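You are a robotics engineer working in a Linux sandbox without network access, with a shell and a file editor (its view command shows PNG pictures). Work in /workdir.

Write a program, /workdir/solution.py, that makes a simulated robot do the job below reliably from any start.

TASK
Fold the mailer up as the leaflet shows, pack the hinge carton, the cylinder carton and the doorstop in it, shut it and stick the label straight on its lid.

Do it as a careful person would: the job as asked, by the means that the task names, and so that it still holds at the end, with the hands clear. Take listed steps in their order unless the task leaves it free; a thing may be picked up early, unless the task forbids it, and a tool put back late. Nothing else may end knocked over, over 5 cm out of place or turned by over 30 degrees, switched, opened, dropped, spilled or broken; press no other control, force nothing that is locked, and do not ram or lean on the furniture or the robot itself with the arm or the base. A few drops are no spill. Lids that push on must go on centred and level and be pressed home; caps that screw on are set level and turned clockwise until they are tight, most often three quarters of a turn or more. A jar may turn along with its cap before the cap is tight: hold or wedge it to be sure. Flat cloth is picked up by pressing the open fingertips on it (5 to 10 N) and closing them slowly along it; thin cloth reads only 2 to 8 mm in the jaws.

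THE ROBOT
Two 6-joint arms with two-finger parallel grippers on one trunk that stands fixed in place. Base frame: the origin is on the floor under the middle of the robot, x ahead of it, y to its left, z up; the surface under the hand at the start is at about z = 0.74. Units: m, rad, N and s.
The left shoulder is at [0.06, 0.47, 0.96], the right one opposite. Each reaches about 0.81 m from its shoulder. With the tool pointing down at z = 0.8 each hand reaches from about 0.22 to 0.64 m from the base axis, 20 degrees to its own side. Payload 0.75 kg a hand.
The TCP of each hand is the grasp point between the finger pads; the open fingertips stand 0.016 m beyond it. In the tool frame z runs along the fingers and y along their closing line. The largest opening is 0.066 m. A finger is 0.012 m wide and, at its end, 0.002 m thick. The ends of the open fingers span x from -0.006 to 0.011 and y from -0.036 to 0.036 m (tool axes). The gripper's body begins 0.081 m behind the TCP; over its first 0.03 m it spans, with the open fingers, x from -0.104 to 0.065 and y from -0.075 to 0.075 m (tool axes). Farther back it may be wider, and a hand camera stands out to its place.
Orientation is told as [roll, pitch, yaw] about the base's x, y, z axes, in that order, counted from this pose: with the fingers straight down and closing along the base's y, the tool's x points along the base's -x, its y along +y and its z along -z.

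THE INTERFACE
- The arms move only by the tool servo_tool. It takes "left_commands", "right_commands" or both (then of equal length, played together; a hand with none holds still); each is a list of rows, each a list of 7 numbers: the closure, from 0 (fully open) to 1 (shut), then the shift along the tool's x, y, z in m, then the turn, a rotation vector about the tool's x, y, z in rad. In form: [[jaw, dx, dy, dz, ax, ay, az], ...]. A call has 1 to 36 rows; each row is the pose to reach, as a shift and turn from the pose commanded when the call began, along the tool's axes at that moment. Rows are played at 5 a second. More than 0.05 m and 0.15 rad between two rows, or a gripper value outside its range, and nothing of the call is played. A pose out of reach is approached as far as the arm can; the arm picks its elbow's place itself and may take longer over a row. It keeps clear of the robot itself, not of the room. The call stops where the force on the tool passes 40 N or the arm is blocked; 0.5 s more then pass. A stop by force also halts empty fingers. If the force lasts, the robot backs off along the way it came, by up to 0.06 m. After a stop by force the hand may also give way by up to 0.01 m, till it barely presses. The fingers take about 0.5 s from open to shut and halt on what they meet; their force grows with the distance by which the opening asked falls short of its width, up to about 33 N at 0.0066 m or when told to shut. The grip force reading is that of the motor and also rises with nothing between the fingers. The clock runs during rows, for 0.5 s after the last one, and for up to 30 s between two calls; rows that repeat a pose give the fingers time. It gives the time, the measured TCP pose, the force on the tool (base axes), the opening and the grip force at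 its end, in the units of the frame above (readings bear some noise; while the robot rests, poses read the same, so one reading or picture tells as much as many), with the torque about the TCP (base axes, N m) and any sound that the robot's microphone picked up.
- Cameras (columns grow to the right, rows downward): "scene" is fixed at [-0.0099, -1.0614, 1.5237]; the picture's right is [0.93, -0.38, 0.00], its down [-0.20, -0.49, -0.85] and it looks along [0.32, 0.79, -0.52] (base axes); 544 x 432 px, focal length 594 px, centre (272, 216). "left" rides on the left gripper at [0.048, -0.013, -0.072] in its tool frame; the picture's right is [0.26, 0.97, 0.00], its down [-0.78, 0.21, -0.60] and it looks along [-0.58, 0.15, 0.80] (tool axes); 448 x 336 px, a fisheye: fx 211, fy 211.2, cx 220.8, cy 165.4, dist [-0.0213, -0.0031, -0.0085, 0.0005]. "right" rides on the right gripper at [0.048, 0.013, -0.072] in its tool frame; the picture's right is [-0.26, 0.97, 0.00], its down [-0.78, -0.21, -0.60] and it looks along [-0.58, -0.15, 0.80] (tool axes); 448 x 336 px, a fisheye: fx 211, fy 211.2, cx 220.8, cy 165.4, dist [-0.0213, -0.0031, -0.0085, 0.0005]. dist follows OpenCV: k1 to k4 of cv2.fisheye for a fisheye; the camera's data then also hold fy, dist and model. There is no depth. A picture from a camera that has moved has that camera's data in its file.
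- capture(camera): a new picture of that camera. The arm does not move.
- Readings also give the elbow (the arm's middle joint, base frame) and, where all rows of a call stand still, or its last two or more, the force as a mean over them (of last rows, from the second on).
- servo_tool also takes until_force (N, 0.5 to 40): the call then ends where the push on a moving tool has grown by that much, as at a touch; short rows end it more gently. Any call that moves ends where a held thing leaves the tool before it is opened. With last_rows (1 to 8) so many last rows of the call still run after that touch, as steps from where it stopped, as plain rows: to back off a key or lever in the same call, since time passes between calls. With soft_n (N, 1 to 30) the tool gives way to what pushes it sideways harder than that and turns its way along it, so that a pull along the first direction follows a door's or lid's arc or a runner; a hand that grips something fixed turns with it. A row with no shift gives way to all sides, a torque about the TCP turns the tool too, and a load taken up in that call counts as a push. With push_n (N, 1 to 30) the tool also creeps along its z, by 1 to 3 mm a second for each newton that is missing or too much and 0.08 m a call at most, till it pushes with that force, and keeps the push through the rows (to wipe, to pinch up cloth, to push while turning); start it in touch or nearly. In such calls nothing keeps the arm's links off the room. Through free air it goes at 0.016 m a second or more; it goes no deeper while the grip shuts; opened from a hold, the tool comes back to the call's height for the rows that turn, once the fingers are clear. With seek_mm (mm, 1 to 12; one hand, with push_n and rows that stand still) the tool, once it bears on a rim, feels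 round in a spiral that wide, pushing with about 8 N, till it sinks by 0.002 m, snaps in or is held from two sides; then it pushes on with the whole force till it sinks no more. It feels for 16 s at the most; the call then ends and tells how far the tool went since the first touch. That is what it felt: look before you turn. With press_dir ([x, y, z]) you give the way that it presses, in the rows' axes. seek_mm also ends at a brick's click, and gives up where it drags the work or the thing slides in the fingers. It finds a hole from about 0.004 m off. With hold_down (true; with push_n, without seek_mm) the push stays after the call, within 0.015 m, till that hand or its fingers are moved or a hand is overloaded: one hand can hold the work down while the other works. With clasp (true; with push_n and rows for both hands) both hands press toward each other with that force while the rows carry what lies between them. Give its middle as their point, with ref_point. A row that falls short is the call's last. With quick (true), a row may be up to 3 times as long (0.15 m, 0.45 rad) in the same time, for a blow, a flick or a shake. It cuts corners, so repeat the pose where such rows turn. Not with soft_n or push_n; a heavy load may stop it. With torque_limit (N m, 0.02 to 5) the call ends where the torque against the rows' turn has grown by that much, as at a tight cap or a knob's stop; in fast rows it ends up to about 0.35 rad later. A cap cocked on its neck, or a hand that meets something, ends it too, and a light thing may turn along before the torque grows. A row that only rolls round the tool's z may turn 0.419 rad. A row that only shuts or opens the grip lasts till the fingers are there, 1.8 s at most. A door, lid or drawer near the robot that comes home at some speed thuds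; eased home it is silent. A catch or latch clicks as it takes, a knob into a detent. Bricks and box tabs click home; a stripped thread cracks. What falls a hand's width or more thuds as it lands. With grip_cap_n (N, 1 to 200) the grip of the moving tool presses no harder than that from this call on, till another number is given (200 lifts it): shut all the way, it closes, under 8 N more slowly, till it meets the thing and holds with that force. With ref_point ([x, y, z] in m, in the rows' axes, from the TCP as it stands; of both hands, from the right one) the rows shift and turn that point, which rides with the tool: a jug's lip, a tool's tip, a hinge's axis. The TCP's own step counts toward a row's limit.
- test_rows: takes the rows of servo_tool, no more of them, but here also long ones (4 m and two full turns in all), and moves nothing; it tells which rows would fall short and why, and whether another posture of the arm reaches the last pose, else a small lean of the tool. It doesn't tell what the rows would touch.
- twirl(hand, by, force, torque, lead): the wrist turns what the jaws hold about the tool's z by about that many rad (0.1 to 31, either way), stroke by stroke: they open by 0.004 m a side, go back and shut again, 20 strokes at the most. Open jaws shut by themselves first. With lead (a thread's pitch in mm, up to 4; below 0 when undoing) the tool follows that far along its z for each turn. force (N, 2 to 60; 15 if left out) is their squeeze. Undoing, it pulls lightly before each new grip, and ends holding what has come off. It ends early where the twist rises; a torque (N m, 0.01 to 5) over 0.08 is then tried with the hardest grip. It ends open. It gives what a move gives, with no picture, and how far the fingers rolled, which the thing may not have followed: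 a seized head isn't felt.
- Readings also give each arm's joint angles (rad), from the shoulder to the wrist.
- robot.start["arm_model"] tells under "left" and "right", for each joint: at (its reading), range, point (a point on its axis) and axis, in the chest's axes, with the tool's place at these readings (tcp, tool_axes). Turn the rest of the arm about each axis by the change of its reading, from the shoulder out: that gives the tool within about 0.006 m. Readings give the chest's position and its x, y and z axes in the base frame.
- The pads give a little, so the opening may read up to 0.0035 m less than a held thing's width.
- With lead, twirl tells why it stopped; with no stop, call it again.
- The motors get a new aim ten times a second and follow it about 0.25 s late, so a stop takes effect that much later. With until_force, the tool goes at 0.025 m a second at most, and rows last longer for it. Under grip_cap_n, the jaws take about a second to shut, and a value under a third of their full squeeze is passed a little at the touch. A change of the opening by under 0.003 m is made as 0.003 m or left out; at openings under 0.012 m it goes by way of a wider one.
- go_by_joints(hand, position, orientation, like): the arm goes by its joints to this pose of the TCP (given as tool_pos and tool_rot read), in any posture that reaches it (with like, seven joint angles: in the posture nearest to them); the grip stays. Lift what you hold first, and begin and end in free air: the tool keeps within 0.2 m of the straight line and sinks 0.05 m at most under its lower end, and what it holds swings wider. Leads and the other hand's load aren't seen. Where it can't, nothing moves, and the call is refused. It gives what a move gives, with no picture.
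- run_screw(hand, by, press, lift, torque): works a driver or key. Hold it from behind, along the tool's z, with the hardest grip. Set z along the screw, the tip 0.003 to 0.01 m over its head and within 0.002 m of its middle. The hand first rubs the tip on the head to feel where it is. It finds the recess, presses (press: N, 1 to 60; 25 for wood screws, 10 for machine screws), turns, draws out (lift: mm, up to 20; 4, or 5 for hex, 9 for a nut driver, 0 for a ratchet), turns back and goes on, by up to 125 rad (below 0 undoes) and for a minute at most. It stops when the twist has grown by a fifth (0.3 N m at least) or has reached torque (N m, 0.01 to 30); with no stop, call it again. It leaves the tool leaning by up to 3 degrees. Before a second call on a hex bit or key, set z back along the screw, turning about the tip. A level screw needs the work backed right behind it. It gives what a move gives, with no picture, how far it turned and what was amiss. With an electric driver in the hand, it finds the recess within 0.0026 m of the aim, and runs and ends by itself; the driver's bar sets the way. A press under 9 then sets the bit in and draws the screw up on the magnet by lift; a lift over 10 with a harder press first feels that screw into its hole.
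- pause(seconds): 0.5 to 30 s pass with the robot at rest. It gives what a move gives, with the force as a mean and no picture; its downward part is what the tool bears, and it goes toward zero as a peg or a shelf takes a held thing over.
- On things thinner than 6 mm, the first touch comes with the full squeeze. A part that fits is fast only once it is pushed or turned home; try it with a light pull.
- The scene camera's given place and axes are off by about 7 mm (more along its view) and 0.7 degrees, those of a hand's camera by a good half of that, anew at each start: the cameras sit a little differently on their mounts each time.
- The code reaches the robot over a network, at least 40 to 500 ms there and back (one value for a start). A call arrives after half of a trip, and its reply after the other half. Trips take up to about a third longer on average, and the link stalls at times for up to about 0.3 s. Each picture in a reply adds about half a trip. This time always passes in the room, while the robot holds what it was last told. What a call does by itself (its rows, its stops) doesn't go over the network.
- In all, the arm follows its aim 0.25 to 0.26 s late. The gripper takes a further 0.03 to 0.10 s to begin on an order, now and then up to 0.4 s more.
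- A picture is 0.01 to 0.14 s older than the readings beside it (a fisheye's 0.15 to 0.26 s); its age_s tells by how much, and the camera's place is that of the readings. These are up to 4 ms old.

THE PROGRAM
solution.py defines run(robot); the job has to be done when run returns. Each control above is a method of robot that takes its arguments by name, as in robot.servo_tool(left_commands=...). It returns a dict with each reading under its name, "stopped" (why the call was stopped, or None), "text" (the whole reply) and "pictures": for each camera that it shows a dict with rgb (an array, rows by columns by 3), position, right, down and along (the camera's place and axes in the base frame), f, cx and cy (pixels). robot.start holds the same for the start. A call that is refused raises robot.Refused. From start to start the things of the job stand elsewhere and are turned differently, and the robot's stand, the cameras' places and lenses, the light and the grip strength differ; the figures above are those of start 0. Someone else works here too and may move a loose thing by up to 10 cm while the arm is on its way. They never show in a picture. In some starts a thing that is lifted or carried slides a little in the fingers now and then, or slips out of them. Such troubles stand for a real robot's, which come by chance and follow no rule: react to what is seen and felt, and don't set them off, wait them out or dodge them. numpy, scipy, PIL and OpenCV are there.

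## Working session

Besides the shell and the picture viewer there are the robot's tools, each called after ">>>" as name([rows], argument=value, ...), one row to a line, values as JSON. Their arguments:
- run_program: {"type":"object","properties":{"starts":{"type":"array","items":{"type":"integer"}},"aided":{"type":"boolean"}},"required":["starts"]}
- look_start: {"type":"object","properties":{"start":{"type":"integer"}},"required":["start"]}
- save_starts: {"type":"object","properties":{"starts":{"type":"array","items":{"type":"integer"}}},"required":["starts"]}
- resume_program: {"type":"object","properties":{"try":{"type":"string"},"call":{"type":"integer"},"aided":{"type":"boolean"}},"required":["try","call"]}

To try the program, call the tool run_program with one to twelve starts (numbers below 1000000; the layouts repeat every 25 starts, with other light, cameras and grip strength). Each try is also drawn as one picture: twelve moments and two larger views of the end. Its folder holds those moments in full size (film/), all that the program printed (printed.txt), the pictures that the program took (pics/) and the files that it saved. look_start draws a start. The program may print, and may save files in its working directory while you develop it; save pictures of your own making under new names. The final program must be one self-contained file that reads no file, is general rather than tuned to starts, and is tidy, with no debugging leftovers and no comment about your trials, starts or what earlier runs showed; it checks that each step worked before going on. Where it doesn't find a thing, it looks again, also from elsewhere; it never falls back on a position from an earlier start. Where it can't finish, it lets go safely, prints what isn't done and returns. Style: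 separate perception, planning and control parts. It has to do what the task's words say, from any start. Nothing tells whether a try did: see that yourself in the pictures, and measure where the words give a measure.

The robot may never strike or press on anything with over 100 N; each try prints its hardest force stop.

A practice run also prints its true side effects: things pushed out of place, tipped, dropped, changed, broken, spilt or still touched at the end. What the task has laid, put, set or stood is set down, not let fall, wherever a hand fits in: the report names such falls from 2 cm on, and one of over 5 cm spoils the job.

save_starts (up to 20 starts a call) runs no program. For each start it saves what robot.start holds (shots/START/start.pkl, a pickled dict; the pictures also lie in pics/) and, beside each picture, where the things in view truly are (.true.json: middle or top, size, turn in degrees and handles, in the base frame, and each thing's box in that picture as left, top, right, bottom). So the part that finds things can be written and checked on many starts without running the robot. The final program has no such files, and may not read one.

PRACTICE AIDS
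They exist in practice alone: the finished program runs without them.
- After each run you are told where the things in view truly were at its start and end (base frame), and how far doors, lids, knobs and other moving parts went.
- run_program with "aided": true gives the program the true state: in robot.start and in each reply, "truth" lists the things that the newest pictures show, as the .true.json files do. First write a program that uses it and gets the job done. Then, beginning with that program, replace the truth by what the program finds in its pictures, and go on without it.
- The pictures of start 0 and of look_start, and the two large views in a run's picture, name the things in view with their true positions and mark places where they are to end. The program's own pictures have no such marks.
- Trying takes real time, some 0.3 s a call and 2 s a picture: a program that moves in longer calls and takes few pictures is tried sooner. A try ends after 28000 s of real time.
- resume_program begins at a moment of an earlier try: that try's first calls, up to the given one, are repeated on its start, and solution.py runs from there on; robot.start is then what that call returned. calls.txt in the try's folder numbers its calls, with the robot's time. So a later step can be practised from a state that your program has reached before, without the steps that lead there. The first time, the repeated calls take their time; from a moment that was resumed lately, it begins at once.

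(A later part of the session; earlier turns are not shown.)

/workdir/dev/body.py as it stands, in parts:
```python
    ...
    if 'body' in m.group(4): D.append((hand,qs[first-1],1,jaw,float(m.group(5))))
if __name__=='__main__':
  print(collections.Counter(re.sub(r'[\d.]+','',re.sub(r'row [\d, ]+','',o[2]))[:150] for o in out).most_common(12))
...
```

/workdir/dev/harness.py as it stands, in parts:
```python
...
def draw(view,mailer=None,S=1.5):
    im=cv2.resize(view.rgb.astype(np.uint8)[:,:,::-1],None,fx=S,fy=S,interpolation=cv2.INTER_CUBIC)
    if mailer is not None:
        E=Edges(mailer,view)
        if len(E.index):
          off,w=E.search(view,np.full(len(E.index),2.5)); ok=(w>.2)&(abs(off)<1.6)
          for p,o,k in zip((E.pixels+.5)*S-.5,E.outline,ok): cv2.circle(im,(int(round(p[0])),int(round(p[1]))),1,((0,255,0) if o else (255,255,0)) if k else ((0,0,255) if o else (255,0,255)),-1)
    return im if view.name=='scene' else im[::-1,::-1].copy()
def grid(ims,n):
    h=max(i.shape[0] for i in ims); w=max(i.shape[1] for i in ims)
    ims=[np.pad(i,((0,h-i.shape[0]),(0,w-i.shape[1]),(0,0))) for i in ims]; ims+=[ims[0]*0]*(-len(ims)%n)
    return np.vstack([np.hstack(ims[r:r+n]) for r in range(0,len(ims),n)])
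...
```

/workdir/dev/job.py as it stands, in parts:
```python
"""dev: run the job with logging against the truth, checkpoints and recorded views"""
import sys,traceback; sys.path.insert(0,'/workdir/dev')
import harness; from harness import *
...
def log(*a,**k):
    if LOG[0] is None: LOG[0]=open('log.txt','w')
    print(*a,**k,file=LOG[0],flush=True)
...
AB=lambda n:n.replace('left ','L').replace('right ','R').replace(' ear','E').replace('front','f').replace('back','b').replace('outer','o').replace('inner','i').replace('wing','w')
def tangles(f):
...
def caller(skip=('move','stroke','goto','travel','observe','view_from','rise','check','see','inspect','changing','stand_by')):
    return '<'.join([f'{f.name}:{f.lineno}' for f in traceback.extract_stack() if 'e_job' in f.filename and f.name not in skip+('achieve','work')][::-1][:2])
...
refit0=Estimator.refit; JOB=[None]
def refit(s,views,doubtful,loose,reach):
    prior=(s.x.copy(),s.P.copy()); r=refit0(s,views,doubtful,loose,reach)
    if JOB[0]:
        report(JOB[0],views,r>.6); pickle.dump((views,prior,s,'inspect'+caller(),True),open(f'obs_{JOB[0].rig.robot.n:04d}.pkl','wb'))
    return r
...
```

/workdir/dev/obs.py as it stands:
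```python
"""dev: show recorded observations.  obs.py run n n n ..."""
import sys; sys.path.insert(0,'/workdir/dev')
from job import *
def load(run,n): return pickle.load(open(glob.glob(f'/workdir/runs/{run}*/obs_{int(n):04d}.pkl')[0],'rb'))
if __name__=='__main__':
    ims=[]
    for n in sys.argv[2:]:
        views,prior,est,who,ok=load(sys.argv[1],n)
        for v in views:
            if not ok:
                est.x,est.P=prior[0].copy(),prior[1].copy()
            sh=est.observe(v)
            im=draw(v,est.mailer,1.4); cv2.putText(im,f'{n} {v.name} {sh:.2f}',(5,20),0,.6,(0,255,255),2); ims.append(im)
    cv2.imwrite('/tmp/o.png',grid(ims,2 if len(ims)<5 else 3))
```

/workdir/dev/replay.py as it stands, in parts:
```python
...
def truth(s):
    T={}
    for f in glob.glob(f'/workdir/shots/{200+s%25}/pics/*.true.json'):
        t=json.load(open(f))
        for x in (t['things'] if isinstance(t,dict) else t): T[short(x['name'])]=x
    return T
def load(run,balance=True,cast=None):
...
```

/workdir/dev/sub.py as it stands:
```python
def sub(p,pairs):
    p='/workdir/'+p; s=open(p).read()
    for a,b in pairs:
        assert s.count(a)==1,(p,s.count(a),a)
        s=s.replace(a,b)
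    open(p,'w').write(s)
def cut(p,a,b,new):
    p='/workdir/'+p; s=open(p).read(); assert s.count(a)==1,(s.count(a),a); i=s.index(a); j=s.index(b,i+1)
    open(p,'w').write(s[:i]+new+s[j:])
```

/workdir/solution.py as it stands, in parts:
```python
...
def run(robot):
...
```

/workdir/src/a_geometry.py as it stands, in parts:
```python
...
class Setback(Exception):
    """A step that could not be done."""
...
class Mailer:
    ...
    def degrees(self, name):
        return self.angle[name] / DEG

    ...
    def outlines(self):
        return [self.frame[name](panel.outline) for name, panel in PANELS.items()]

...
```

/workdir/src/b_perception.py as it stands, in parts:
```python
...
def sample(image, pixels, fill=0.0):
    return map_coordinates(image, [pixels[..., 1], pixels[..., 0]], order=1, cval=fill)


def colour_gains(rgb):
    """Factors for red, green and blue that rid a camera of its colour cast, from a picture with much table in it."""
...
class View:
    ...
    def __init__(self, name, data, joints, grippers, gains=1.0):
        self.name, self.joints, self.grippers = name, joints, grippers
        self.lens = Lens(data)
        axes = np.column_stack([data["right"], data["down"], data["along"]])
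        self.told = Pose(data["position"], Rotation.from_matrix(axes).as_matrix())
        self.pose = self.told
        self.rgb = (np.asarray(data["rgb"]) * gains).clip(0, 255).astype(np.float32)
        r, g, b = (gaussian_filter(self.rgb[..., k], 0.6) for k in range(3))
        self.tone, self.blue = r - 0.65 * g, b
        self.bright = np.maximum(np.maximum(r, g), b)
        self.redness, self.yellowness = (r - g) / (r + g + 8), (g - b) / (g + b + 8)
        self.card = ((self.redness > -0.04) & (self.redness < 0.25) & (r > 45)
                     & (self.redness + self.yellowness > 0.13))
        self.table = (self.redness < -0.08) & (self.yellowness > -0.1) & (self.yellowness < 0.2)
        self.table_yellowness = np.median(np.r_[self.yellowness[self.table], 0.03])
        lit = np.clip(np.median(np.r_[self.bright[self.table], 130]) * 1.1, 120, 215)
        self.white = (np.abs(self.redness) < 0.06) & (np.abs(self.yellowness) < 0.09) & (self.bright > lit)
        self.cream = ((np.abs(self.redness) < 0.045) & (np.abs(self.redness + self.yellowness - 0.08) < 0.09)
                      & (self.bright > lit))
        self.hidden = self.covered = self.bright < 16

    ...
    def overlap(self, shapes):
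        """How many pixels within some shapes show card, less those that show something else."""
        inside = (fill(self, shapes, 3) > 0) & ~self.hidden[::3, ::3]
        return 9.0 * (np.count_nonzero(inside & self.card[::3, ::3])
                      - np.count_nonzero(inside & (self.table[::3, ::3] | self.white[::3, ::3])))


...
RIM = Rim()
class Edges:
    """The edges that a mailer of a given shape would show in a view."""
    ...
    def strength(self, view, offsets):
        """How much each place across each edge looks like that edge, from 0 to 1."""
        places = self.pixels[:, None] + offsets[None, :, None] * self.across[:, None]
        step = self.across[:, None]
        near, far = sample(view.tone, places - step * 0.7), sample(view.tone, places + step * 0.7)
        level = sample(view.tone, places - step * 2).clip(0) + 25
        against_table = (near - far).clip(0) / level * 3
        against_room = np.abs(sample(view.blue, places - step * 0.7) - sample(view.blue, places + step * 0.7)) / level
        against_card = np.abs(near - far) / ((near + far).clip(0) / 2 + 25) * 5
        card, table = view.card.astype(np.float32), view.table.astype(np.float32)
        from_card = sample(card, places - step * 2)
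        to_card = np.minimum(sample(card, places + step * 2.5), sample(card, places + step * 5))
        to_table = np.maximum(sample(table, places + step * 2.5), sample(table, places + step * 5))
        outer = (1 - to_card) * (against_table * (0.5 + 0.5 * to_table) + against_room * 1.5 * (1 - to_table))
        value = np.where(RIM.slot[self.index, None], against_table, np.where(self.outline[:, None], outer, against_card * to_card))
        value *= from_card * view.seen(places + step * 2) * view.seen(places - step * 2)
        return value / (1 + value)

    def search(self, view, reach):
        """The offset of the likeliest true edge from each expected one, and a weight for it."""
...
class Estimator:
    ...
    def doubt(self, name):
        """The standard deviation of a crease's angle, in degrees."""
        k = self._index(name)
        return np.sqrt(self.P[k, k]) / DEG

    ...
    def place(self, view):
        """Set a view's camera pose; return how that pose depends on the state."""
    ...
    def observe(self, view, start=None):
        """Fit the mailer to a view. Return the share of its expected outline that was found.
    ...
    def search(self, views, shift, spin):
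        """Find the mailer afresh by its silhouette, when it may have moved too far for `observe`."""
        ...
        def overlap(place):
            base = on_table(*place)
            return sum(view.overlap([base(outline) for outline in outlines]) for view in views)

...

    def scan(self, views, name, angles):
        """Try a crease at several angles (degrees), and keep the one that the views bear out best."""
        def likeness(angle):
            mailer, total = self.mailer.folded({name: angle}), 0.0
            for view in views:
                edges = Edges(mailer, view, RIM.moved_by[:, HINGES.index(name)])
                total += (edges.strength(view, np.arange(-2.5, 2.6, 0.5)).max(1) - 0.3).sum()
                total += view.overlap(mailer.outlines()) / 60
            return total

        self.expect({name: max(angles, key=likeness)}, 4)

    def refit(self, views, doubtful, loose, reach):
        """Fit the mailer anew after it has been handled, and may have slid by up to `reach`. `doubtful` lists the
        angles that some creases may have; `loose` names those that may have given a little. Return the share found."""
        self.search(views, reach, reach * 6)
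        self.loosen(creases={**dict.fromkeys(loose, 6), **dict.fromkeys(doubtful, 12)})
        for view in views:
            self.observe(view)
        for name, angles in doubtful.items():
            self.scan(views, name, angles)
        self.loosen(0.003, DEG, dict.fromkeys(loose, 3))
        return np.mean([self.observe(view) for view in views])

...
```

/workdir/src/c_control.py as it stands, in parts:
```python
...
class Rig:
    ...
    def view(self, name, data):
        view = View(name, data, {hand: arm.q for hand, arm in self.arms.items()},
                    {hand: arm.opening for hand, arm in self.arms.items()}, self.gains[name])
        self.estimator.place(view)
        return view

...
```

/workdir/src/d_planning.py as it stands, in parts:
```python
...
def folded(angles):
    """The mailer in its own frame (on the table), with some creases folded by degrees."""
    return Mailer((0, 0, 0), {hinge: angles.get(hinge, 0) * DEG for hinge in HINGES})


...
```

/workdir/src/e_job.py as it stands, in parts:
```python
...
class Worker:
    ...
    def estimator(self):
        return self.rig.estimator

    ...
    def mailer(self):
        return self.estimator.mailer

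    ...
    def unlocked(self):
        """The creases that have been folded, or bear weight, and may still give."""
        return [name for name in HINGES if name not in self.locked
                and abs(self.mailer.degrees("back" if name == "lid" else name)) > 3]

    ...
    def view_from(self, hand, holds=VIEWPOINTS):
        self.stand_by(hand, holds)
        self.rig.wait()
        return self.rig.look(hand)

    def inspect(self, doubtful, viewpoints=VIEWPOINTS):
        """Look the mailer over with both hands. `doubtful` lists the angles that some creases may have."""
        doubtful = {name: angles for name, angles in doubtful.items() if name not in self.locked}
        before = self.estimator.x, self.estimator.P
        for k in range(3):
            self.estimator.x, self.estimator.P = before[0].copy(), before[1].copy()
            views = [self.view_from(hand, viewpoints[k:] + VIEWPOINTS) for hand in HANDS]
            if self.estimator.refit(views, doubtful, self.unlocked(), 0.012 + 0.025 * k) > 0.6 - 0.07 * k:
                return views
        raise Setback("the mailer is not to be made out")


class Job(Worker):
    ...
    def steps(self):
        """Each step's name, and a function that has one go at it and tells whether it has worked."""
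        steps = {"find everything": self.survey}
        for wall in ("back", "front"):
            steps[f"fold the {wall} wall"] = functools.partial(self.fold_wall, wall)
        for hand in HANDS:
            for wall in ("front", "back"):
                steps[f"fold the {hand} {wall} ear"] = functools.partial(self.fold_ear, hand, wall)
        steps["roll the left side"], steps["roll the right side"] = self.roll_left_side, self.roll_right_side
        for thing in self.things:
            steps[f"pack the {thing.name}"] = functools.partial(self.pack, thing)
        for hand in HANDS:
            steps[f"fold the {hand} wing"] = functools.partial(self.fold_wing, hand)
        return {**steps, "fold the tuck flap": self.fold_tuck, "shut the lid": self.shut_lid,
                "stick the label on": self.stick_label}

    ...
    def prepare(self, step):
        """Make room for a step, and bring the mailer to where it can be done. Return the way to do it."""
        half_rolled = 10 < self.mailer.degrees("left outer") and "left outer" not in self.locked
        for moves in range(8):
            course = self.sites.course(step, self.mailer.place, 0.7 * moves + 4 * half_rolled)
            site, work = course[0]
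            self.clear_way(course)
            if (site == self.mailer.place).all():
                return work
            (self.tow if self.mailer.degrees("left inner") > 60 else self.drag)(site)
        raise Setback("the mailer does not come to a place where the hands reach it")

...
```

View /tmp/o.png

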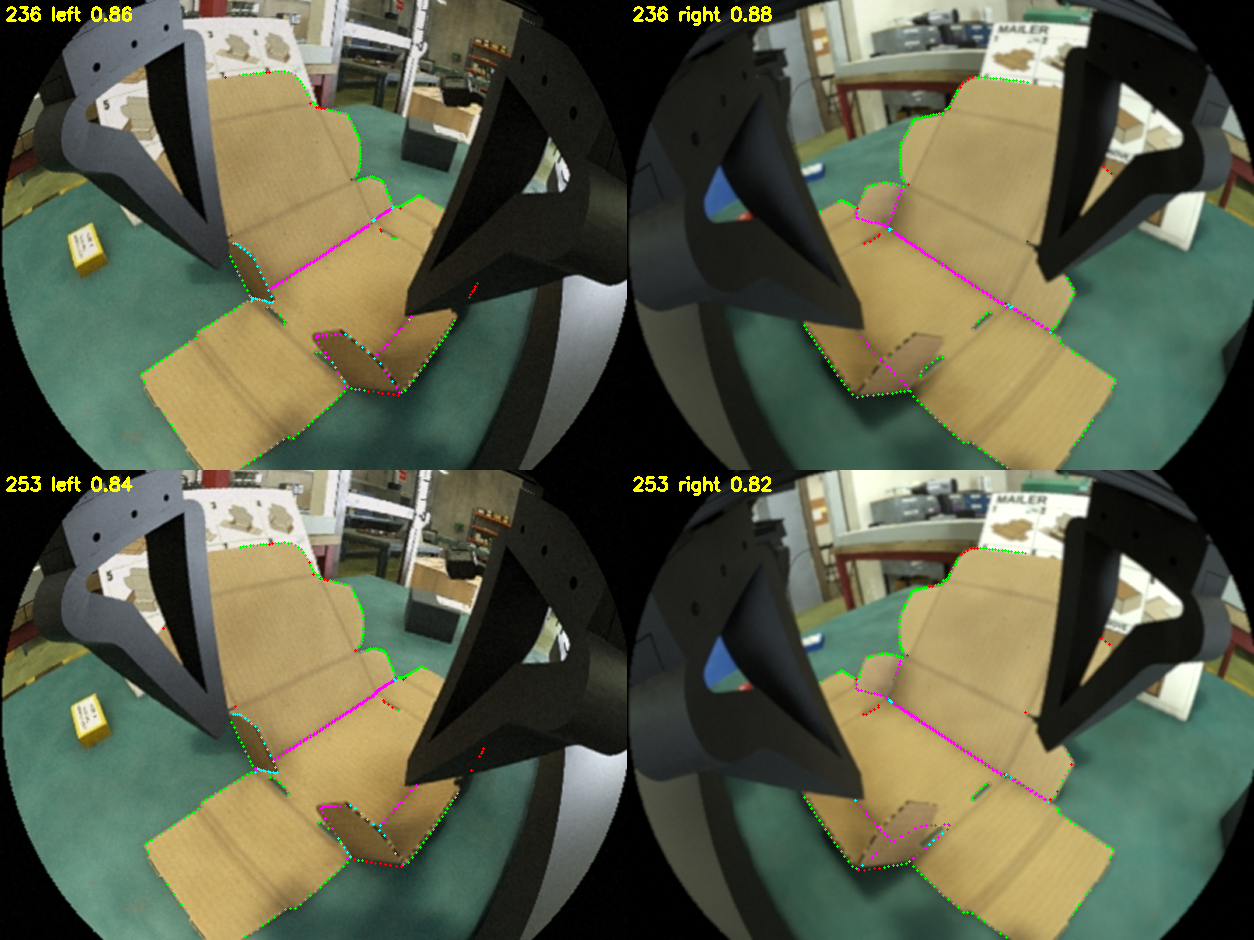

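```bash
cd /workdir; python3 - <<'E'
import sys; sys.path.insert(0,'/workdir/dev')
from sub import *
sub('dev/job.py',[("pickle.dump((views,prior,s,'inspect'+caller(),True)","s.args=(doubtful,loose,reach); pickle.dump((views,prior,s,'inspect'+caller(),True)")])
E
cat > dev/refit.py <<'E'
"""dev: rerun recorded inspections against the truth.  refit.py kind [run glob]"""
import sys; sys.path.insert(0,'/workdir/dev')
from job import *
import job as J, multiprocessing as mp
J.log=lambda *a,**k:None
def gains(run,name,c={}):
    if int(run.split('/')[-1][:3])>78: return 1.0
    return colour_gains(cv2.imread(f'{run}/pics/000_{name}.png')[...,::-1])
def one(f):
    views,prior,est,who,ok=pickle.load(open(f,'rb'))
    if not who.startswith('inspect') or not re.search(sys.argv[1],who): return
    est.x,est.P=prior[0].copy(),prior[1].copy(); m=est.mailer
    for v in views:
        d=v.__getstate__(); d['rgb']=(v.rgb*gains(os.path.dirname(f),v.name)).clip(0,255); v.__setstate__(d); est.place(v)
    if hasattr(est,'args'): doubtful,loose,reach=est.args
    else:
        loose=[n for n in HINGES if abs(m.degrees('back' if n=='lid' else n))>3 and est.doubt(n)>1.01 or (n in EARS+['front','back','lid'] and m.degrees('left inner')<60 and abs(m.degrees('back' if n=='lid' else n))>3)]; reach=.012
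        new=[n for n in HINGES if abs(est.doubt(n)-6)<1e-6]
        if 'fold_ear' in who or 'fold_wing' in who: doubtful={n:np.arange(-10,m.degrees(n)+15,5) for n in new}
        elif 'roll_left' in who and 'clamp' not in who and 'crease' not in who and m.degrees('left inner')<60: doubtful={"left outer": range(0, 56, 5), **dict.fromkeys(EARS, range(45, 106, 5))}
        elif 'clamp' in who: doubtful={"front": range(60, 96, 5), "back": range(45, 96, 5)}; reach=.004
        elif 'fold_wall' in who: doubtful={n:np.arange(-10,77,5) if n in('front','back') else range(-30,41,5) for n in new}
        elif 'fold_tuck' in who: doubtful={n:np.arange(-10,m.degrees(n)+15,5) for n in new}
        else: doubtful={}
    T={}
    for v in views: T.update(v.truth or {})
    A=tangles(T); r=refit0(est,views,doubtful,loose,reach)
    return f[14:-4].replace('_start','/').replace('/obs_0',':'),r,{n:(est.mailer.degrees(n),A[n],n in doubtful) for n in set(doubtful)|set(loose) if n in A}
if __name__=='__main__':
    R=[r for r in mp.Pool(2).map(one,sorted(glob.glob(f'/workdir/runs/{sys.argv[2] if len(sys.argv)>2 else "07[45]"}*/obs_*.pkl')),4) if r]
    E=collections.defaultdict(list)
    for f,r,d in R:
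        bad=[f'{AB(n)}={e:.0f}/{t:.0f}' for n,(e,t,k) in d.items() if abs(e-t)>6]
        for n,(e,t,k) in d.items(): E[AB(n)].append(e-t)
        if bad or r<.6: print(f,f'{r:.2f}',*bad,end='; ')
    print('\n',len(R),'share',np.mean([r[1] for r in R]).round(3),*[f'{n}:{np.median(e):.1f}~{np.sqrt(np.mean(np.square(e))):.1f}' for n,e in sorted(E.items())])
E
cd /tmp; time python3 /workdir/dev/refit.py 'fold_ear|roll_left'
```

```text
074/1:263 0.83 RbE=86/92; 074/2:226 0.77 LfE=91/85; 075/103:295 0.80 RbE=81/88; 075/112:253 0.83 RfE=75/93; 075/112:270 0.85 RfE=75/96; 075/114:276 0.85 RbE=85/92; 075/116:297 0.25 f=89/68 LfE=50/83 RfE=45/83 b=82/58 LbE=50/82 RbE=70/83; 075/116:303 0.59 f=89/68 RfE=104/83 LbE=65/82; 075/116:309 0.67 LfE=45/83 Lo=61/52 RfE=89/83 LbE=60/82; 075/116:326 0.46 LfE=55/84 b=51/39 LbE=61/83; 075/116:343 0.76 Lo=61/71 LbE=64/84; 075/116:362 0.76 LbE=65/89; 075/116:381 0.76 RbE=76/82; 075/116:387 0.66 LfE=55/85 Lo=56/69 LbE=65/92; 075/124:285 0.55 f=87/67 LfE=50/83 RfE=91/84 LbE=60/83; 075/124:291 0.62 LfE=45/83 LbE=60/83; 075/124:308 0.44 f=61/51 LfE=75/90 b=51/43 LbE=60/82; 075/124:314 0.74 LfE=71/90 LbE=60/82; 075/124:333 0.69 LbE=65/89; 075/124:352 0.68 LbE=65/92; 
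 153 share 0.798 LbE:1.7~8.6 LfE:3.6~8.5 Lo:1.1~3.5 RbE:0.3~2.8 RfE:3.1~5.8 b:1.6~2.9 f:-2.0~3.8 lid:-2.7~2.7
real	1m5.012s
user	2m4.839s
sys	0m2.059s
```

```bash
cd /workdir; cp src/b_perception.py /tmp/b_old.py; python3 - <<'E'
import sys; sys.path.insert(0,'/workdir/dev')
from sub import *
sub('src/b_perception.py',[
('''        against_card = np.abs(near - far) / ((near + far).clip(0) / 2 + 25) * 5
''','''        against_card = np.linalg.norm([sample(shade, places - step) - sample(shade, places + step) for shade in view.shades], axis=0)
'''),
('''        self.tone, self.blue = r - 0.65 * g, b
''','''        self.tone, self.blue = r - 0.65 * g, b
        self.shades = 3.5 * np.log(r + g + 50), 4 * np.log((r + 25) / (b + 25))        # these tell card from card
''')])
E
cd /tmp; time python3 /workdir/dev/refit.py 'fold_ear|roll_left' | sed 's/075\/116[^;]*;//g; s/075\/124[^;]*;//g'; cat > /tmp/t.py <<'E'
import sys; sys.path.insert(0,'/workdir/dev')
from obs import *; import refit
ims=[]
for n in (253,):
    views,prior,est,who,ok=load('075_start112',n)
    for v in views:
        d=v.__getstate__(); d['rgb']=(v.rgb*refit.gains('/workdir/runs/075_start112',v.name)).clip(0,255); v.__setstate__(d); est.place(v); est.observe(v)
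    for a in range(40,111,5):
        m=est.mailer.folded({'right front ear':a}); o=[]
        for v in views:
            E=Edges(m,v,RIM.moved_by[:,HINGES.index('right front ear')]); s=E.strength(v,np.arange(-2.5,2.6,.5)).max(1); o.append(f'{len(s)} {s.sum()/max(len(s),1):.2f} {(s-.3).sum():.1f} {v.overlap(m.outlines())/60:.1f}')
        print(a,*o,sep=' | ')
    v=views[1]; cr=lambda i:cv2.resize(i[::-1,::-1][200:320,110:270],None,fx=3,fy=3,interpolation=cv2.INTER_CUBIC)
    nm=lambda i:np.dstack([((i-np.median(i))*120+128).clip(0,255)]*3).astype(np.uint8)
    cv2.imwrite('/tmp/o.png',np.hstack([cr(v.rgb[...,::-1].astype(np.uint8)),nm(cr(v.shades[0])),nm(cr(v.shades[1]))]))
E
python3 t.py
```

```text
074/1:263 0.83 RbE=86/92; 074/2:207 0.80 LfE=91/85; 074/2:226 0.77 LfE=91/85; 074/9:184 0.85 LfE=90/84; 075/103:295 0.81 RbE=81/88; 075/114:276 0.85 RbE=85/92;             
 153 share 0.798 LbE:2.0~7.9 LfE:3.5~8.5 Lo:1.3~3.5 RbE:0.6~2.7 RfE:3.3~5.2 b:1.3~2.7 f:-1.9~3.5 lid:-2.3~2.5
40 | 0 0.00 0.0 564.0 | 16 0.20 -1.6 590.0
45 | 0 0.00 0.0 564.0 | 0 0.00 0.0 591.9
50 | 0 0.00 0.0 564.0 | 0 0.00 0.0 593.4
55 | 0 0.00 0.0 564.0 | 0 0.00 0.0 593.5
60 | 0 0.00 0.0 564.0 | 0 0.00 0.0 593.5
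65 | 0 0.00 0.0 564.0 | 40 0.30 -0.1 593.5
70 | 0 0.00 0.0 564.0 | 40 0.31 0.5 593.5
75 | 0 0.00 0.0 564.0 | 40 0.31 0.3 593.5
80 | 0 0.00 0.0 564.0 | 40 0.28 -0.9 593.5
85 | 0 0.00 0.0 564.0 | 40 0.28 -0.8 593.5
90 | 0 0.00 0.0 564.0 | 40 0.31 0.4 593.5
95 | 0 0.00 0.0 564.0 | 40 0.33 1.1 593.5
100 | 0 0.00 0.0 564.0 | 40 0.32 0.9 593.5
105 | 0 0.00 0.0 564.0 | 40 0.28 -1.0 593.5
110 | 0 0.00 0.0 564.0 | 40 0.24 -2.5 593.5
real	1m9.716s
user	2m15.027s
sys	0m1.850s
```

View /tmp/o.png

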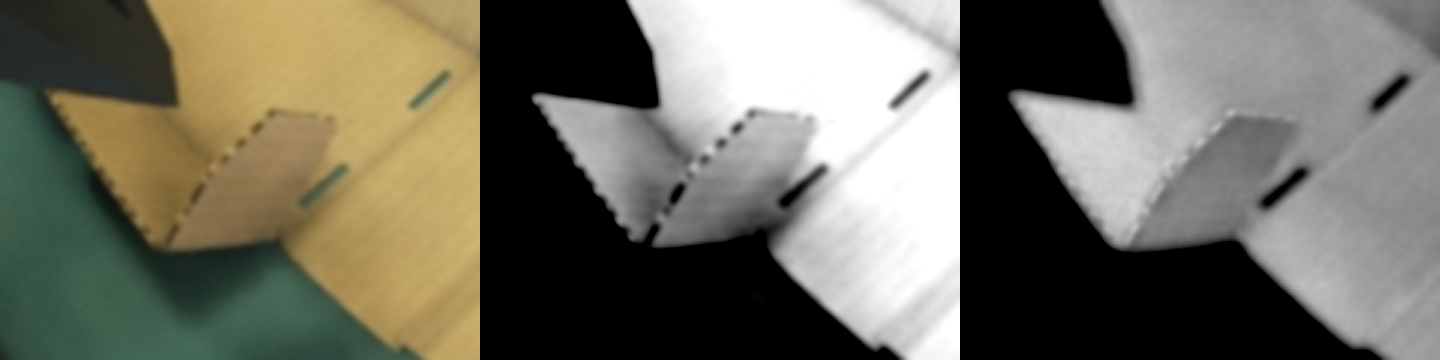

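```bash
cd /workdir; python3 - <<'E'
import sys; sys.path.insert(0,'/workdir/dev')
from sub import *
sub('src/b_perception.py',[
('''    def scan(self, views, name, angles):
        """Try a crease at several angles (degrees), and keep the one that the views bear out best."""
        def likeness(angle):
            mailer, total = self.mailer.folded({name: angle}), 0.0
''','''    def scan(self, views, name, angles, likely):
        """Try a crease at several angles (degrees), and keep the one that the views bear out best."""
        def likeness(angle):
            mailer, total = self.mailer.folded({name: angle}), -min(abs(angle - likely) / 10, 2.5)
'''),
('''        self.search(views, reach, reach * 6)
''','''        expected = self.mailer
        self.search(views, reach, reach * 6)
'''),
('''            self.scan(views, name, angles)
''','''            self.scan(views, name, angles, expected.degrees(name))
''')])
sub('src/e_job.py',[
('''    def inspect(self, doubtful, viewpoints=VIEWPOINTS):
        """Look the mailer over with both hands. `doubtful` lists the angles that some creases may have."""
        doubtful = {name: angles for name, angles in doubtful.items() if name not in self.locked}
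        before = self.estimator.x, self.estimator.P
        for k in range(3):
            self.estimator.x, self.estimator.P = before[0].copy(), before[1].copy()
            views = [self.view_from(hand, viewpoints[k:] + VIEWPOINTS) for hand in HANDS]
            if self.estimator.refit(views, doubtful, self.unlocked(), 0.012 + 0.025 * k) > 0.6 - 0.07 * k:
                return views
        raise Setback("the mailer is not to be made out")
''','''    def inspect(self, doubtful, viewpoints=VIEWPOINTS, least=None):
        """Look the mailer over with both hands. `doubtful` lists the angles that some creases may have.
        Where one seems folded less than `least` tells, take a second look from elsewhere."""
        doubtful = {name: angles for name, angles in doubtful.items() if name not in self.locked}
        before, views = (self.estimator.x, self.estimator.P), []
        for k in range(3):
            self.estimator.x, self.estimator.P = before[0].copy(), before[1].copy()
            views += [self.view_from(hand, (viewpoints + VIEWPOINTS)[k:]) for hand in HANDS]
            if self.estimator.refit(views, doubtful, self.unlocked(), 0.012 + 0.025 * k) < 0.6 - 0.07 * k:
                views = []
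            elif k or all(self.mailer.degrees(name) > angle for name, angle in (least or {}).items()):
                return views
        raise Setback("the mailer is not to be made out")
''')])
E
for s in 116 124; do grep -n "== 7" -A34 runs/075_start$s/log.txt | sed 's/<attempt:180//; s/<roll_left_side:[0-9]*//' | cut -c1-170 | sed -n '14,34p'; echo; done; grep -h "clamp_walls:48[0-9].* r at" runs/07[45]*/log.txt | awk '{print $4,$5,$6,$7,$8,$9,$10,$11,$12,$13}' | head -0
```

```text
140-    253 idle left moved [-0. -1.  2.] Fz-6
141-    256 idle left moved [-2.  1. -1.] Fz-4
142-    257 idle right moved [0. 1. 1.] Fz-4
143-    260 idle left moved [ 1. -1.  3.] Fz-4
144-  [262] crease_left_side:474 lr 0.74 0.83 [378.  13.  -1.] d[ 1. -1. -1.] f=65 b=48 lid=-4? LfE=86/82 LbE=84/82 Lo=36 RfE=88/85 RbE=84
145-    264 idle right moved [-1. -1. -2.] Fz2
146-  [265] pinch_front:450<clamp_walls:489 l 0.86 [378.  12.  -1.] d[ 1. -2. -1.] f=66 b=48 lid=-4/-0 LfE=85/82 LbE=84? Lo=36 RfE=88/85 RbE=84
147-    268 pinch_front:453<clamp_walls:489 l at[-64.  58.  37.] off[ 2. -0.  1.] o2.0 Fz2
148-    269 clamp_walls:490 l at[-62.  58.  35.] off[-1. -0.  1.] o2.0 Fz3
149-    271 clamp_walls:492 r at[  5. -75.  60.] off[ 5.  4. 12.] o17.7 Fz12
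150-  [275] clamp_walls:496 l 0.75 [381.  13.  -1.] d[ 1. -2. -1.] f=89 b=82/80 lid=-5/-1 LfE=85? LbE=87? Lo=34? RfE=88 RbE=84
151-    279 roll:462 l at[-4. 85. 27.] off[ 3. -2.  7.] o36.0 Fz9
152-    280 roll:463 l at[-4. 97. 21.] off[ 3. -3.  4.] o8.3 Fz-4
153-    281 roll:466 l at[-5. 98. 21.] off[ 2. -1.  4.] o8.8 Fz4
154-    282 roll:466 l at[-4. 99. 23.] off[ 3. -1.  6.] o11.6 Fz8
155-    283 roll:466 l at[-6. 97. 19.] off[ 1. -2.  2.] o9.2 Fz-4
156-    284 roll:466 l at[-3. 99. 23.] off[ 4. -0.  6.] o11.2 Fz7
157-    285 roll:466 l at[-7. 98. 20.] off[-0. -1. -1.] o8.3 Fz-6
158-    286 roll:466 l at[-8. 97. 18.] off[-1. -3.  1.] o10.0 Fz-3
159-    287 roll:466 l at[ -6. 100.  17.] off[ 1. -0.  2.] o9.2 Fz5
160-    288 roll:466 l at[ -3. 101.  23.] off[4. 1. 6.] o14.1 Fz9

129-  [236] crease_left_side:477 l 0.58 [396.  13.   5.] d[0. 1. 1.] f=86/77! b=47 lid=-3? LfE=87/83 LbE=85/82 RfE=89/85 RbE=85
130-    238 idle right moved [ 2. -2.  2.] Fz-4
131-    239 crease_left_side:480 r at[-60. -58.  42.] off[ 1. -1.  9.] o2.0 Fz23
132-    239 idle left moved [-4. -4.  1.] Fz-6
133-    243 idle right moved [-0.  1.  3.] Fz-3
134-  [248] crease_left_side:474 lr 0.74 0.68 [400.   6.   4.] d[2. 1. 1.] f=65 b=49 lid=4? LfE=86/83 LbE=85 Lo=35 RfE=89/85 RbE=86
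135-  [251] pinch_front:450<clamp_walls:489 l 0.93 [399.   7.   4.] d[1. 2. 1.] f=65 b=48 lid=5/-1 LfE=86/83 LbE=84? Lo=35 RfE=89/85 RbE=86
136-    254 pinch_front:453<clamp_walls:489 l at[-63.  57.  37.] off[ 3. -1.  1.] o2.0 Fz2
137-    255 clamp_walls:490 l at[-62.  56.  37.] off[ 0. -2.  3.] o2.0 Fz3
138-    257 clamp_walls:492 r at[  4. -76.  59.] off[ 4.  3. 12.] o18.4 Fz12
139-  [261] clamp_walls:496 l 0.81 [402.   7.   4.] d[2. 0. 1.] f=88 b=81 LfE=84? LbE=86? Lo=32? RfE=89 RbE=86/88
140-  [265] stopped in row 15 (left hand): the held thing left the tool; the commanded pose is now the measured one
141-    266 roll:462 l at[-5. 86. 24.] off[-0.  0. -0.] o34.4 Fz0
142-    267 roll:462 l at[-5. 86. 23.] off[-0.  1. -1.] o34.4 Fz4
143-    268 roll:463 l at[-8. 96. 19.] off[-1. -4.  2.] o8.4 Fz0
144-    269 roll:466 l at[-8. 98. 19.] off[-1. -2.  2.] o8.8 Fz2
145-    270 roll:466 l at[-6. 97. 25.] off[ 1. -3.  8.] o10.4 Fz10
146-    271 roll:466 l at[-9. 97. 18.] off[-2. -3.  1.] o8.8 Fz-0
147-    272 roll:466 l at[-4. 98. 25.] off[ 3. -2.  8.] o10.0 Fz10
148-    273 roll:466 l at[-8. 98. 21.] off[-1. -1. -0.] o8.0 Fz-5
149-    274 roll:466 l at[ -8. 101.  17.] off[-1.  1. -0.] o9.6 Fz-3
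```

```bash
cd /workdir; for d in runs/07[45]*; do echo -n "${d:5} "; grep -h -A2 "clamp_walls:49[0-9].* r at\|clamp_walls:4[0-9][0-9].* r at" $d/log.txt | grep -v idle | head -2 | sed 's/.* r at/at/; s/.*\] clamp_walls[^ ]* l/ |/; s/d\[[^]]*\]//; s/L[fb]E[^ ]*//g; s/lid[^ ]*//' | tr '\n' ' ' | cut -c1-150; echo; done; ls runs/075_start116/pics | sed -n '/^27/p' | tr '\n' ' '; python3 -c "
import cv2,numpy as np,glob
fs=sorted(glob.glob('runs/075_start116/pics/27*left.png'))+sorted(glob.glob('runs/075_start124/pics/26[0-2]*left.png'))
print(fs)
cv2.imwrite('/tmp/o.png',np.hstack([cv2.resize(cv2.imread(f)[::-1,::-1][60:300,60:380],None,fx=2,fy=2,interpolation=cv2.INTER_CUBIC) for f in fs[:2]]))"
```

```text
074_start1 at[  3. -72.  60.] off[ 3.  6. 12.] o17.8 Fz13  | 0.83 [364.  57.  -3.]  f=87 b=86    Lo=34? RfE=89 RbE=86/92 

074_start14 
074_start17 at[  1. -73.  59.] off[ 1.  5. 12.] o17.4 Fz13  | 0.77 [351.  70.  -5.]  f=87 b=85   Lo=35? RfE=89/86 RbE=85 

074_start18 at[  1. -75.  58.] off[1. 4. 9.] o17.8 Fz11  | 0.73 [378.  -8.  -1.]  f=87 b=89    Lo=32? RfE=89/86 RbE=83/89 

074_start2 at[  0. -74.  58.] off[ 0.  4. 11.] o18.7 Fz12  | 0.84 [378.  51.  -4.]  f=88 b=88    Lo=35? RfE=89 RbE=86/90 

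074_start20 
074_start22 
074_start23 at[  4. -75.  60.] off[ 4.  4. 13.] o19.0 Fz5  | 0.85 [408.  90.   3.]  f=87 b=88    Lo=33? RfE=90/88 RbE=85/88 

074_start4 at[  2. -73.  59.] off[ 2.  6. 13.] o20.0 Fz5  | 0.86 [413.  84.   4.]  f=88 b=86   Lo=33? RfE=90/86 RbE=84/88 

074_start9 at[  2. -75.  60.] off[ 3.  4. 11.] o17.8 Fz12  | 0.65 [374.  -7.  -2.]  f=87 b=88    Lo=34? RfE=87 RbE=85/88 

075_start103 at[  2. -75.  59.] off[ 3.  4. 10.] o18.5 Fz12  | 0.79 [376.  -9.  -3.]  f=87 b=85    Lo=32? RfE=89 RbE=81/88 

075_start105 at[  0. -72.  59.] off[ 0.  7. 11.] o19.0 Fz10  | 0.87 [375.  26.  -1.]  f=87 b=88    Lo=34? RfE=89 RbE=84/89 

075_start106 at[  2. -74.  58.] off[ 3.  4. 10.] o17.8 Fz10  | 0.77 [383.  -7.  -2.]  f=89 b=88    Lo=33? Ltop=0/4 RfE=88 RbE=84 

075_start107 at[  2. -74.  59.] off[ 2.  5. 12.] o19.0 Fz10  | 0.76 [402.  41.  -3.]  f=87 b=88    Lo=36? RfE=87 RbE=86/90 

075_start108 at[  2. -75.  58.] off[2. 4. 9.] o18.2 Fz12  | 0.80 [385.  -8.  -2.]  f=87 b=86    Lo=33? RfE=89 RbE=83/89 

075_start111 
075_start112 
075_start114 at[  1. -74.  60.] off[ 1.  5. 14.] o19.1 Fz11  | 0.79 [371.  93.   1.]  f=89 b=85    Lo=32? RfE=90 RbE=85/92 

075_start115 at[  2. -74.  59.] off[ 2.  5. 11.] o18.6 Fz10  | 0.85 [379.   2.  -2.]  f=88 b=86    Lo=34? RfE=89/87 RbE=83/87 

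075_start116 at[  5. -75.  60.] off[ 5.  4. 12.] o17.7 Fz12  | 0.75 [381.  13.  -1.]  f=89 b=82/80    Lo=34? RfE=88 RbE=84 

075_start119 
075_start124 at[  4. -76.  59.] off[ 4.  3. 12.] o18.4 Fz12  | 0.81 [402.   7.   4.]  f=88 b=81   Lo=32? RfE=89 RbE=86/88 

273_left.json 273_left.png 274_right.json 274_right.png 277_left.json 277_left.png ['runs/075_start116/pics/273_left.png', 'runs/075_start116/pics/277_left.png']
```

View /tmp/o.png

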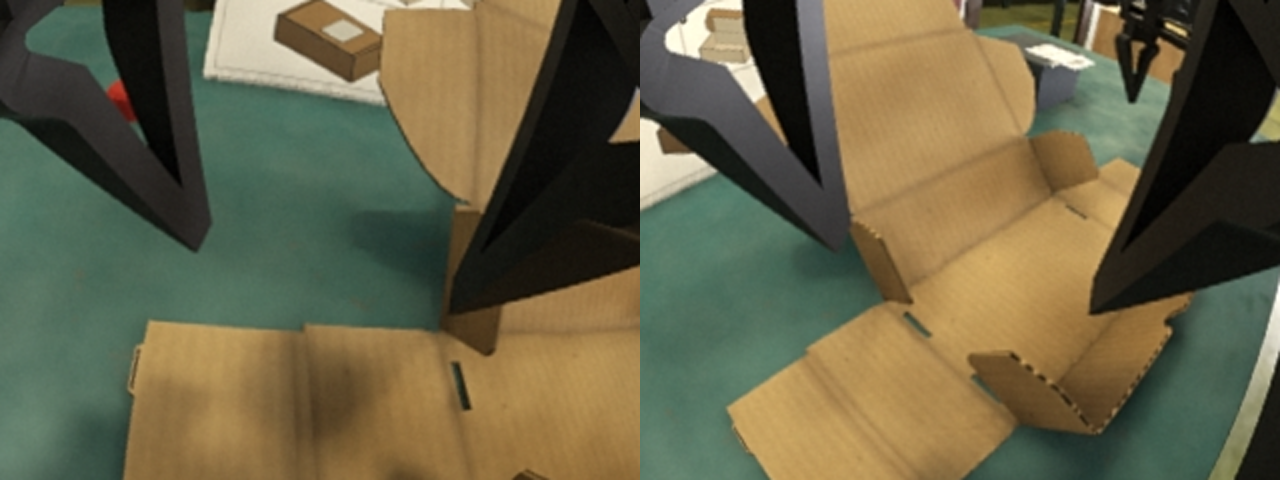

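```bash
cd /workdir; cat > dev/raw.py <<'E'
"""dev: raw recorded views.  raw.py run:n[:k] ...  (k: which view)"""
import sys; sys.path.insert(0,'/workdir/dev')
from obs import *
ims=[]
for a in sys.argv[1:]:
    run,n,*k=a.split(':'); views=load(run,n)[0]
    for v in ([views[int(k[0])]] if k else views):
        im=draw(v,None,1.6)[70:470,110:610].copy(); cv2.putText(im,f'{run[-3:]} {n} {v.name}',(5,20),0,.6,(0,255,255),2); ims.append(im)
cv2.imwrite('/tmp/o.png',grid(ims,3 if len(ims)>4 else 2))
E
n=$(grep "clamp_walls:496" runs/075_start106/log.txt | sed 's/.*\[\([0-9]*\)\] clamp.*/\1/'); python3 dev/raw.py 075_start116:275 075_start124:261 075_start106:$n 075_start116:297 075_start124:285:0; grep -n "\[29[0-9]\]\|\[303\]" runs/075_start116/log.txt | cut -c1-250
```

```text
164:  [297] roll_left_side:509<attempt:180 lr LOST 0.16 0.35 [384. -12.  -3.] d[  7. -28.  -4.] f=60/68! b=75/58! lid=-5/-1 LfE=85 LbE=87/82 Lo=50 Ltop=0/34! Li=0/72! RfE=88/83 RbE=84
167:  [303] roll_left_side:509<attempt:180 lr 0.54 0.74 [379.  15.   0.] d[ 2. -1. -1.] f=67 b=59 lid=-2? LfE=83 LbE=86/82 Lo=55/52 Ltop=0/34! Li=0/72! RfE=87/83 RbE=85
```

View /tmp/o.png

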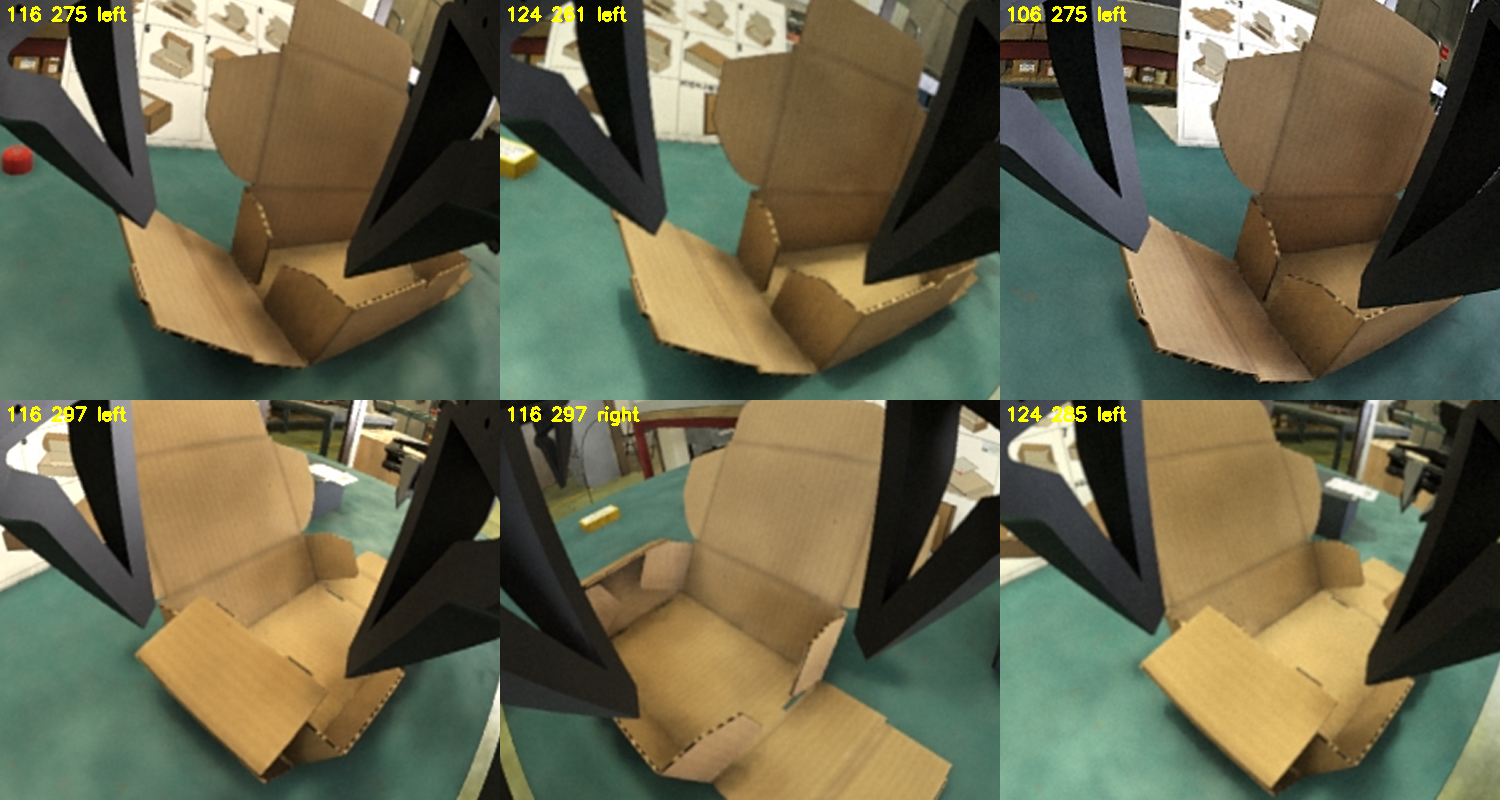

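```bash
cd /workdir; grep -n "== 8" -A40 runs/075_start107/log.txt | sed 's/<attempt:180//; s/<roll_right_side:[0-9]*//' | cut -c1-210 | head -22; grep -h "roll:462.* r at" runs/07[45]*/log.txt | sed 's/.* r at/at/' | tr '\n' ';'; ls runs/075_start107/obs_03* | tr '\n' ' ' | sed 's/runs[^ ]*obs_//g'
```

```text
140:== 8 roll the right side call 252 t=610 real 606
141-  [255] pinch_wall:357<tow:372 l 0.67 [405.  37.  -3.] d[3. 4. 0.] lid=-4/-0 RfE=87? RbE=89?
142-    257 pinch_wall:359<tow:372 l at[ -6. 100.  32.] off[ 1. -0. -1.] o8.3 Fz6
143-    260 release_wall:364<tow:376 l at[-6. 98. 35.] off[ 1. -2.  3.] o30.4 Fz2
144-    261 release_wall:365<tow:376 l at[-16. 100. 107.] off[ 0.  0. -1.] o30.4 Fz-6
145-  [267] tow:377<prepare:324 lr 0.70 0.80 [354.  -5.  -1.] d[1. 4. 0.] lid=-3/-0 RfE=87 RbE=89
146-  [270] pinch_wall:357 l 0.67 [356.  -6.  -1.] d[3. 3. 0.] lid=-3/-0 RfE=87 RbE=89?
147-    272 pinch_wall:359 l at[-6. 98. 34.] off[ 1. -2.  2.] o8.4 Fz8
148-  [273] roll_right_side:522 r 0.82 [353.  -7.  -1.] d[0. 4. 0.] lid=-3 RfE=87? RbE=89?
149-    275 roll_right_side:524 l at[ -6. 111.  33.] off[ 1. -2.  2.] o8.4 Fz-2
150-    277 roll_right_side:526 l at[ -5. 101.  34.] off[ 2. -2.  2.] o8.4 Fz3
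151-    278 roll_right_side:527 l at[-4. 97. 35.] off[ 2. -3.  5.] o8.4 Fz6
152-  [280] stopped in row 15 (right hand): the force on the tool passed its limit at 43 N (the readings are from after the stop); the commanded pose is now the measured one
153-    281 roll:462 r at[ -1. -78.  67.] off[0. 0. 0.] o46.9 Fz1
154-    281 idle left moved [ 1.  3. -1.] Fz13
155-Setback, trying to roll the right side: stopped in row 15 (right hand): the force on the tool passed its limit at 43 N (the readings are from after the stop); the commanded pose is now the measured one.
156-    282 let_go:81<attempt:184 l at[-6. 97. 32.] off[ 1. -3.  2.] o24.4 Fz3
157-    284 let_go:81<attempt:184 r at[ -1. -77.  67.] off[ 0.  0. -0.] o63.0 Fz2
158-    284 idle left moved [-0. -1.  2.] Fz-5
159:== 8 roll the right side AGAIN call 285 t=685 real 673
160-  [288] pinch_wall:357 l LOST 0.16 [353.  -7.  -1.] d[  6. -12.   2.] lid=-3 RfE=87? RbE=89? Rtop=0/48!
161-  [289] stopped in row 4 (left hand): the force on the tool passed its limit at 40 N (the readings are from after the stop); the commanded pose is now the measured one
at[ -4. -85.  24.] off[3. 2. 4.] o36.7 Fz6;at[ -2. -86.  25.] off[5. 1. 5.] o36.8 Fz10;at[ -5. -85.  24.] off[3. 2. 4.] o34.7 Fz6;at[ -1. -78.  67.] off[0. 0. 0.] o46.9 Fz1;at[ -5. -84.  24.] off[2. 3. 4.] o35.6 Fz5;at[ -6. -84.  24.] off[1. 2. 4.] o34.5 Fz6;at[ -5. -84.  26.] off[2. 2. 6.] o35.1 Fz6;ls: cannot access 'runs/075_start107/obs_03*': No such file or directory
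```

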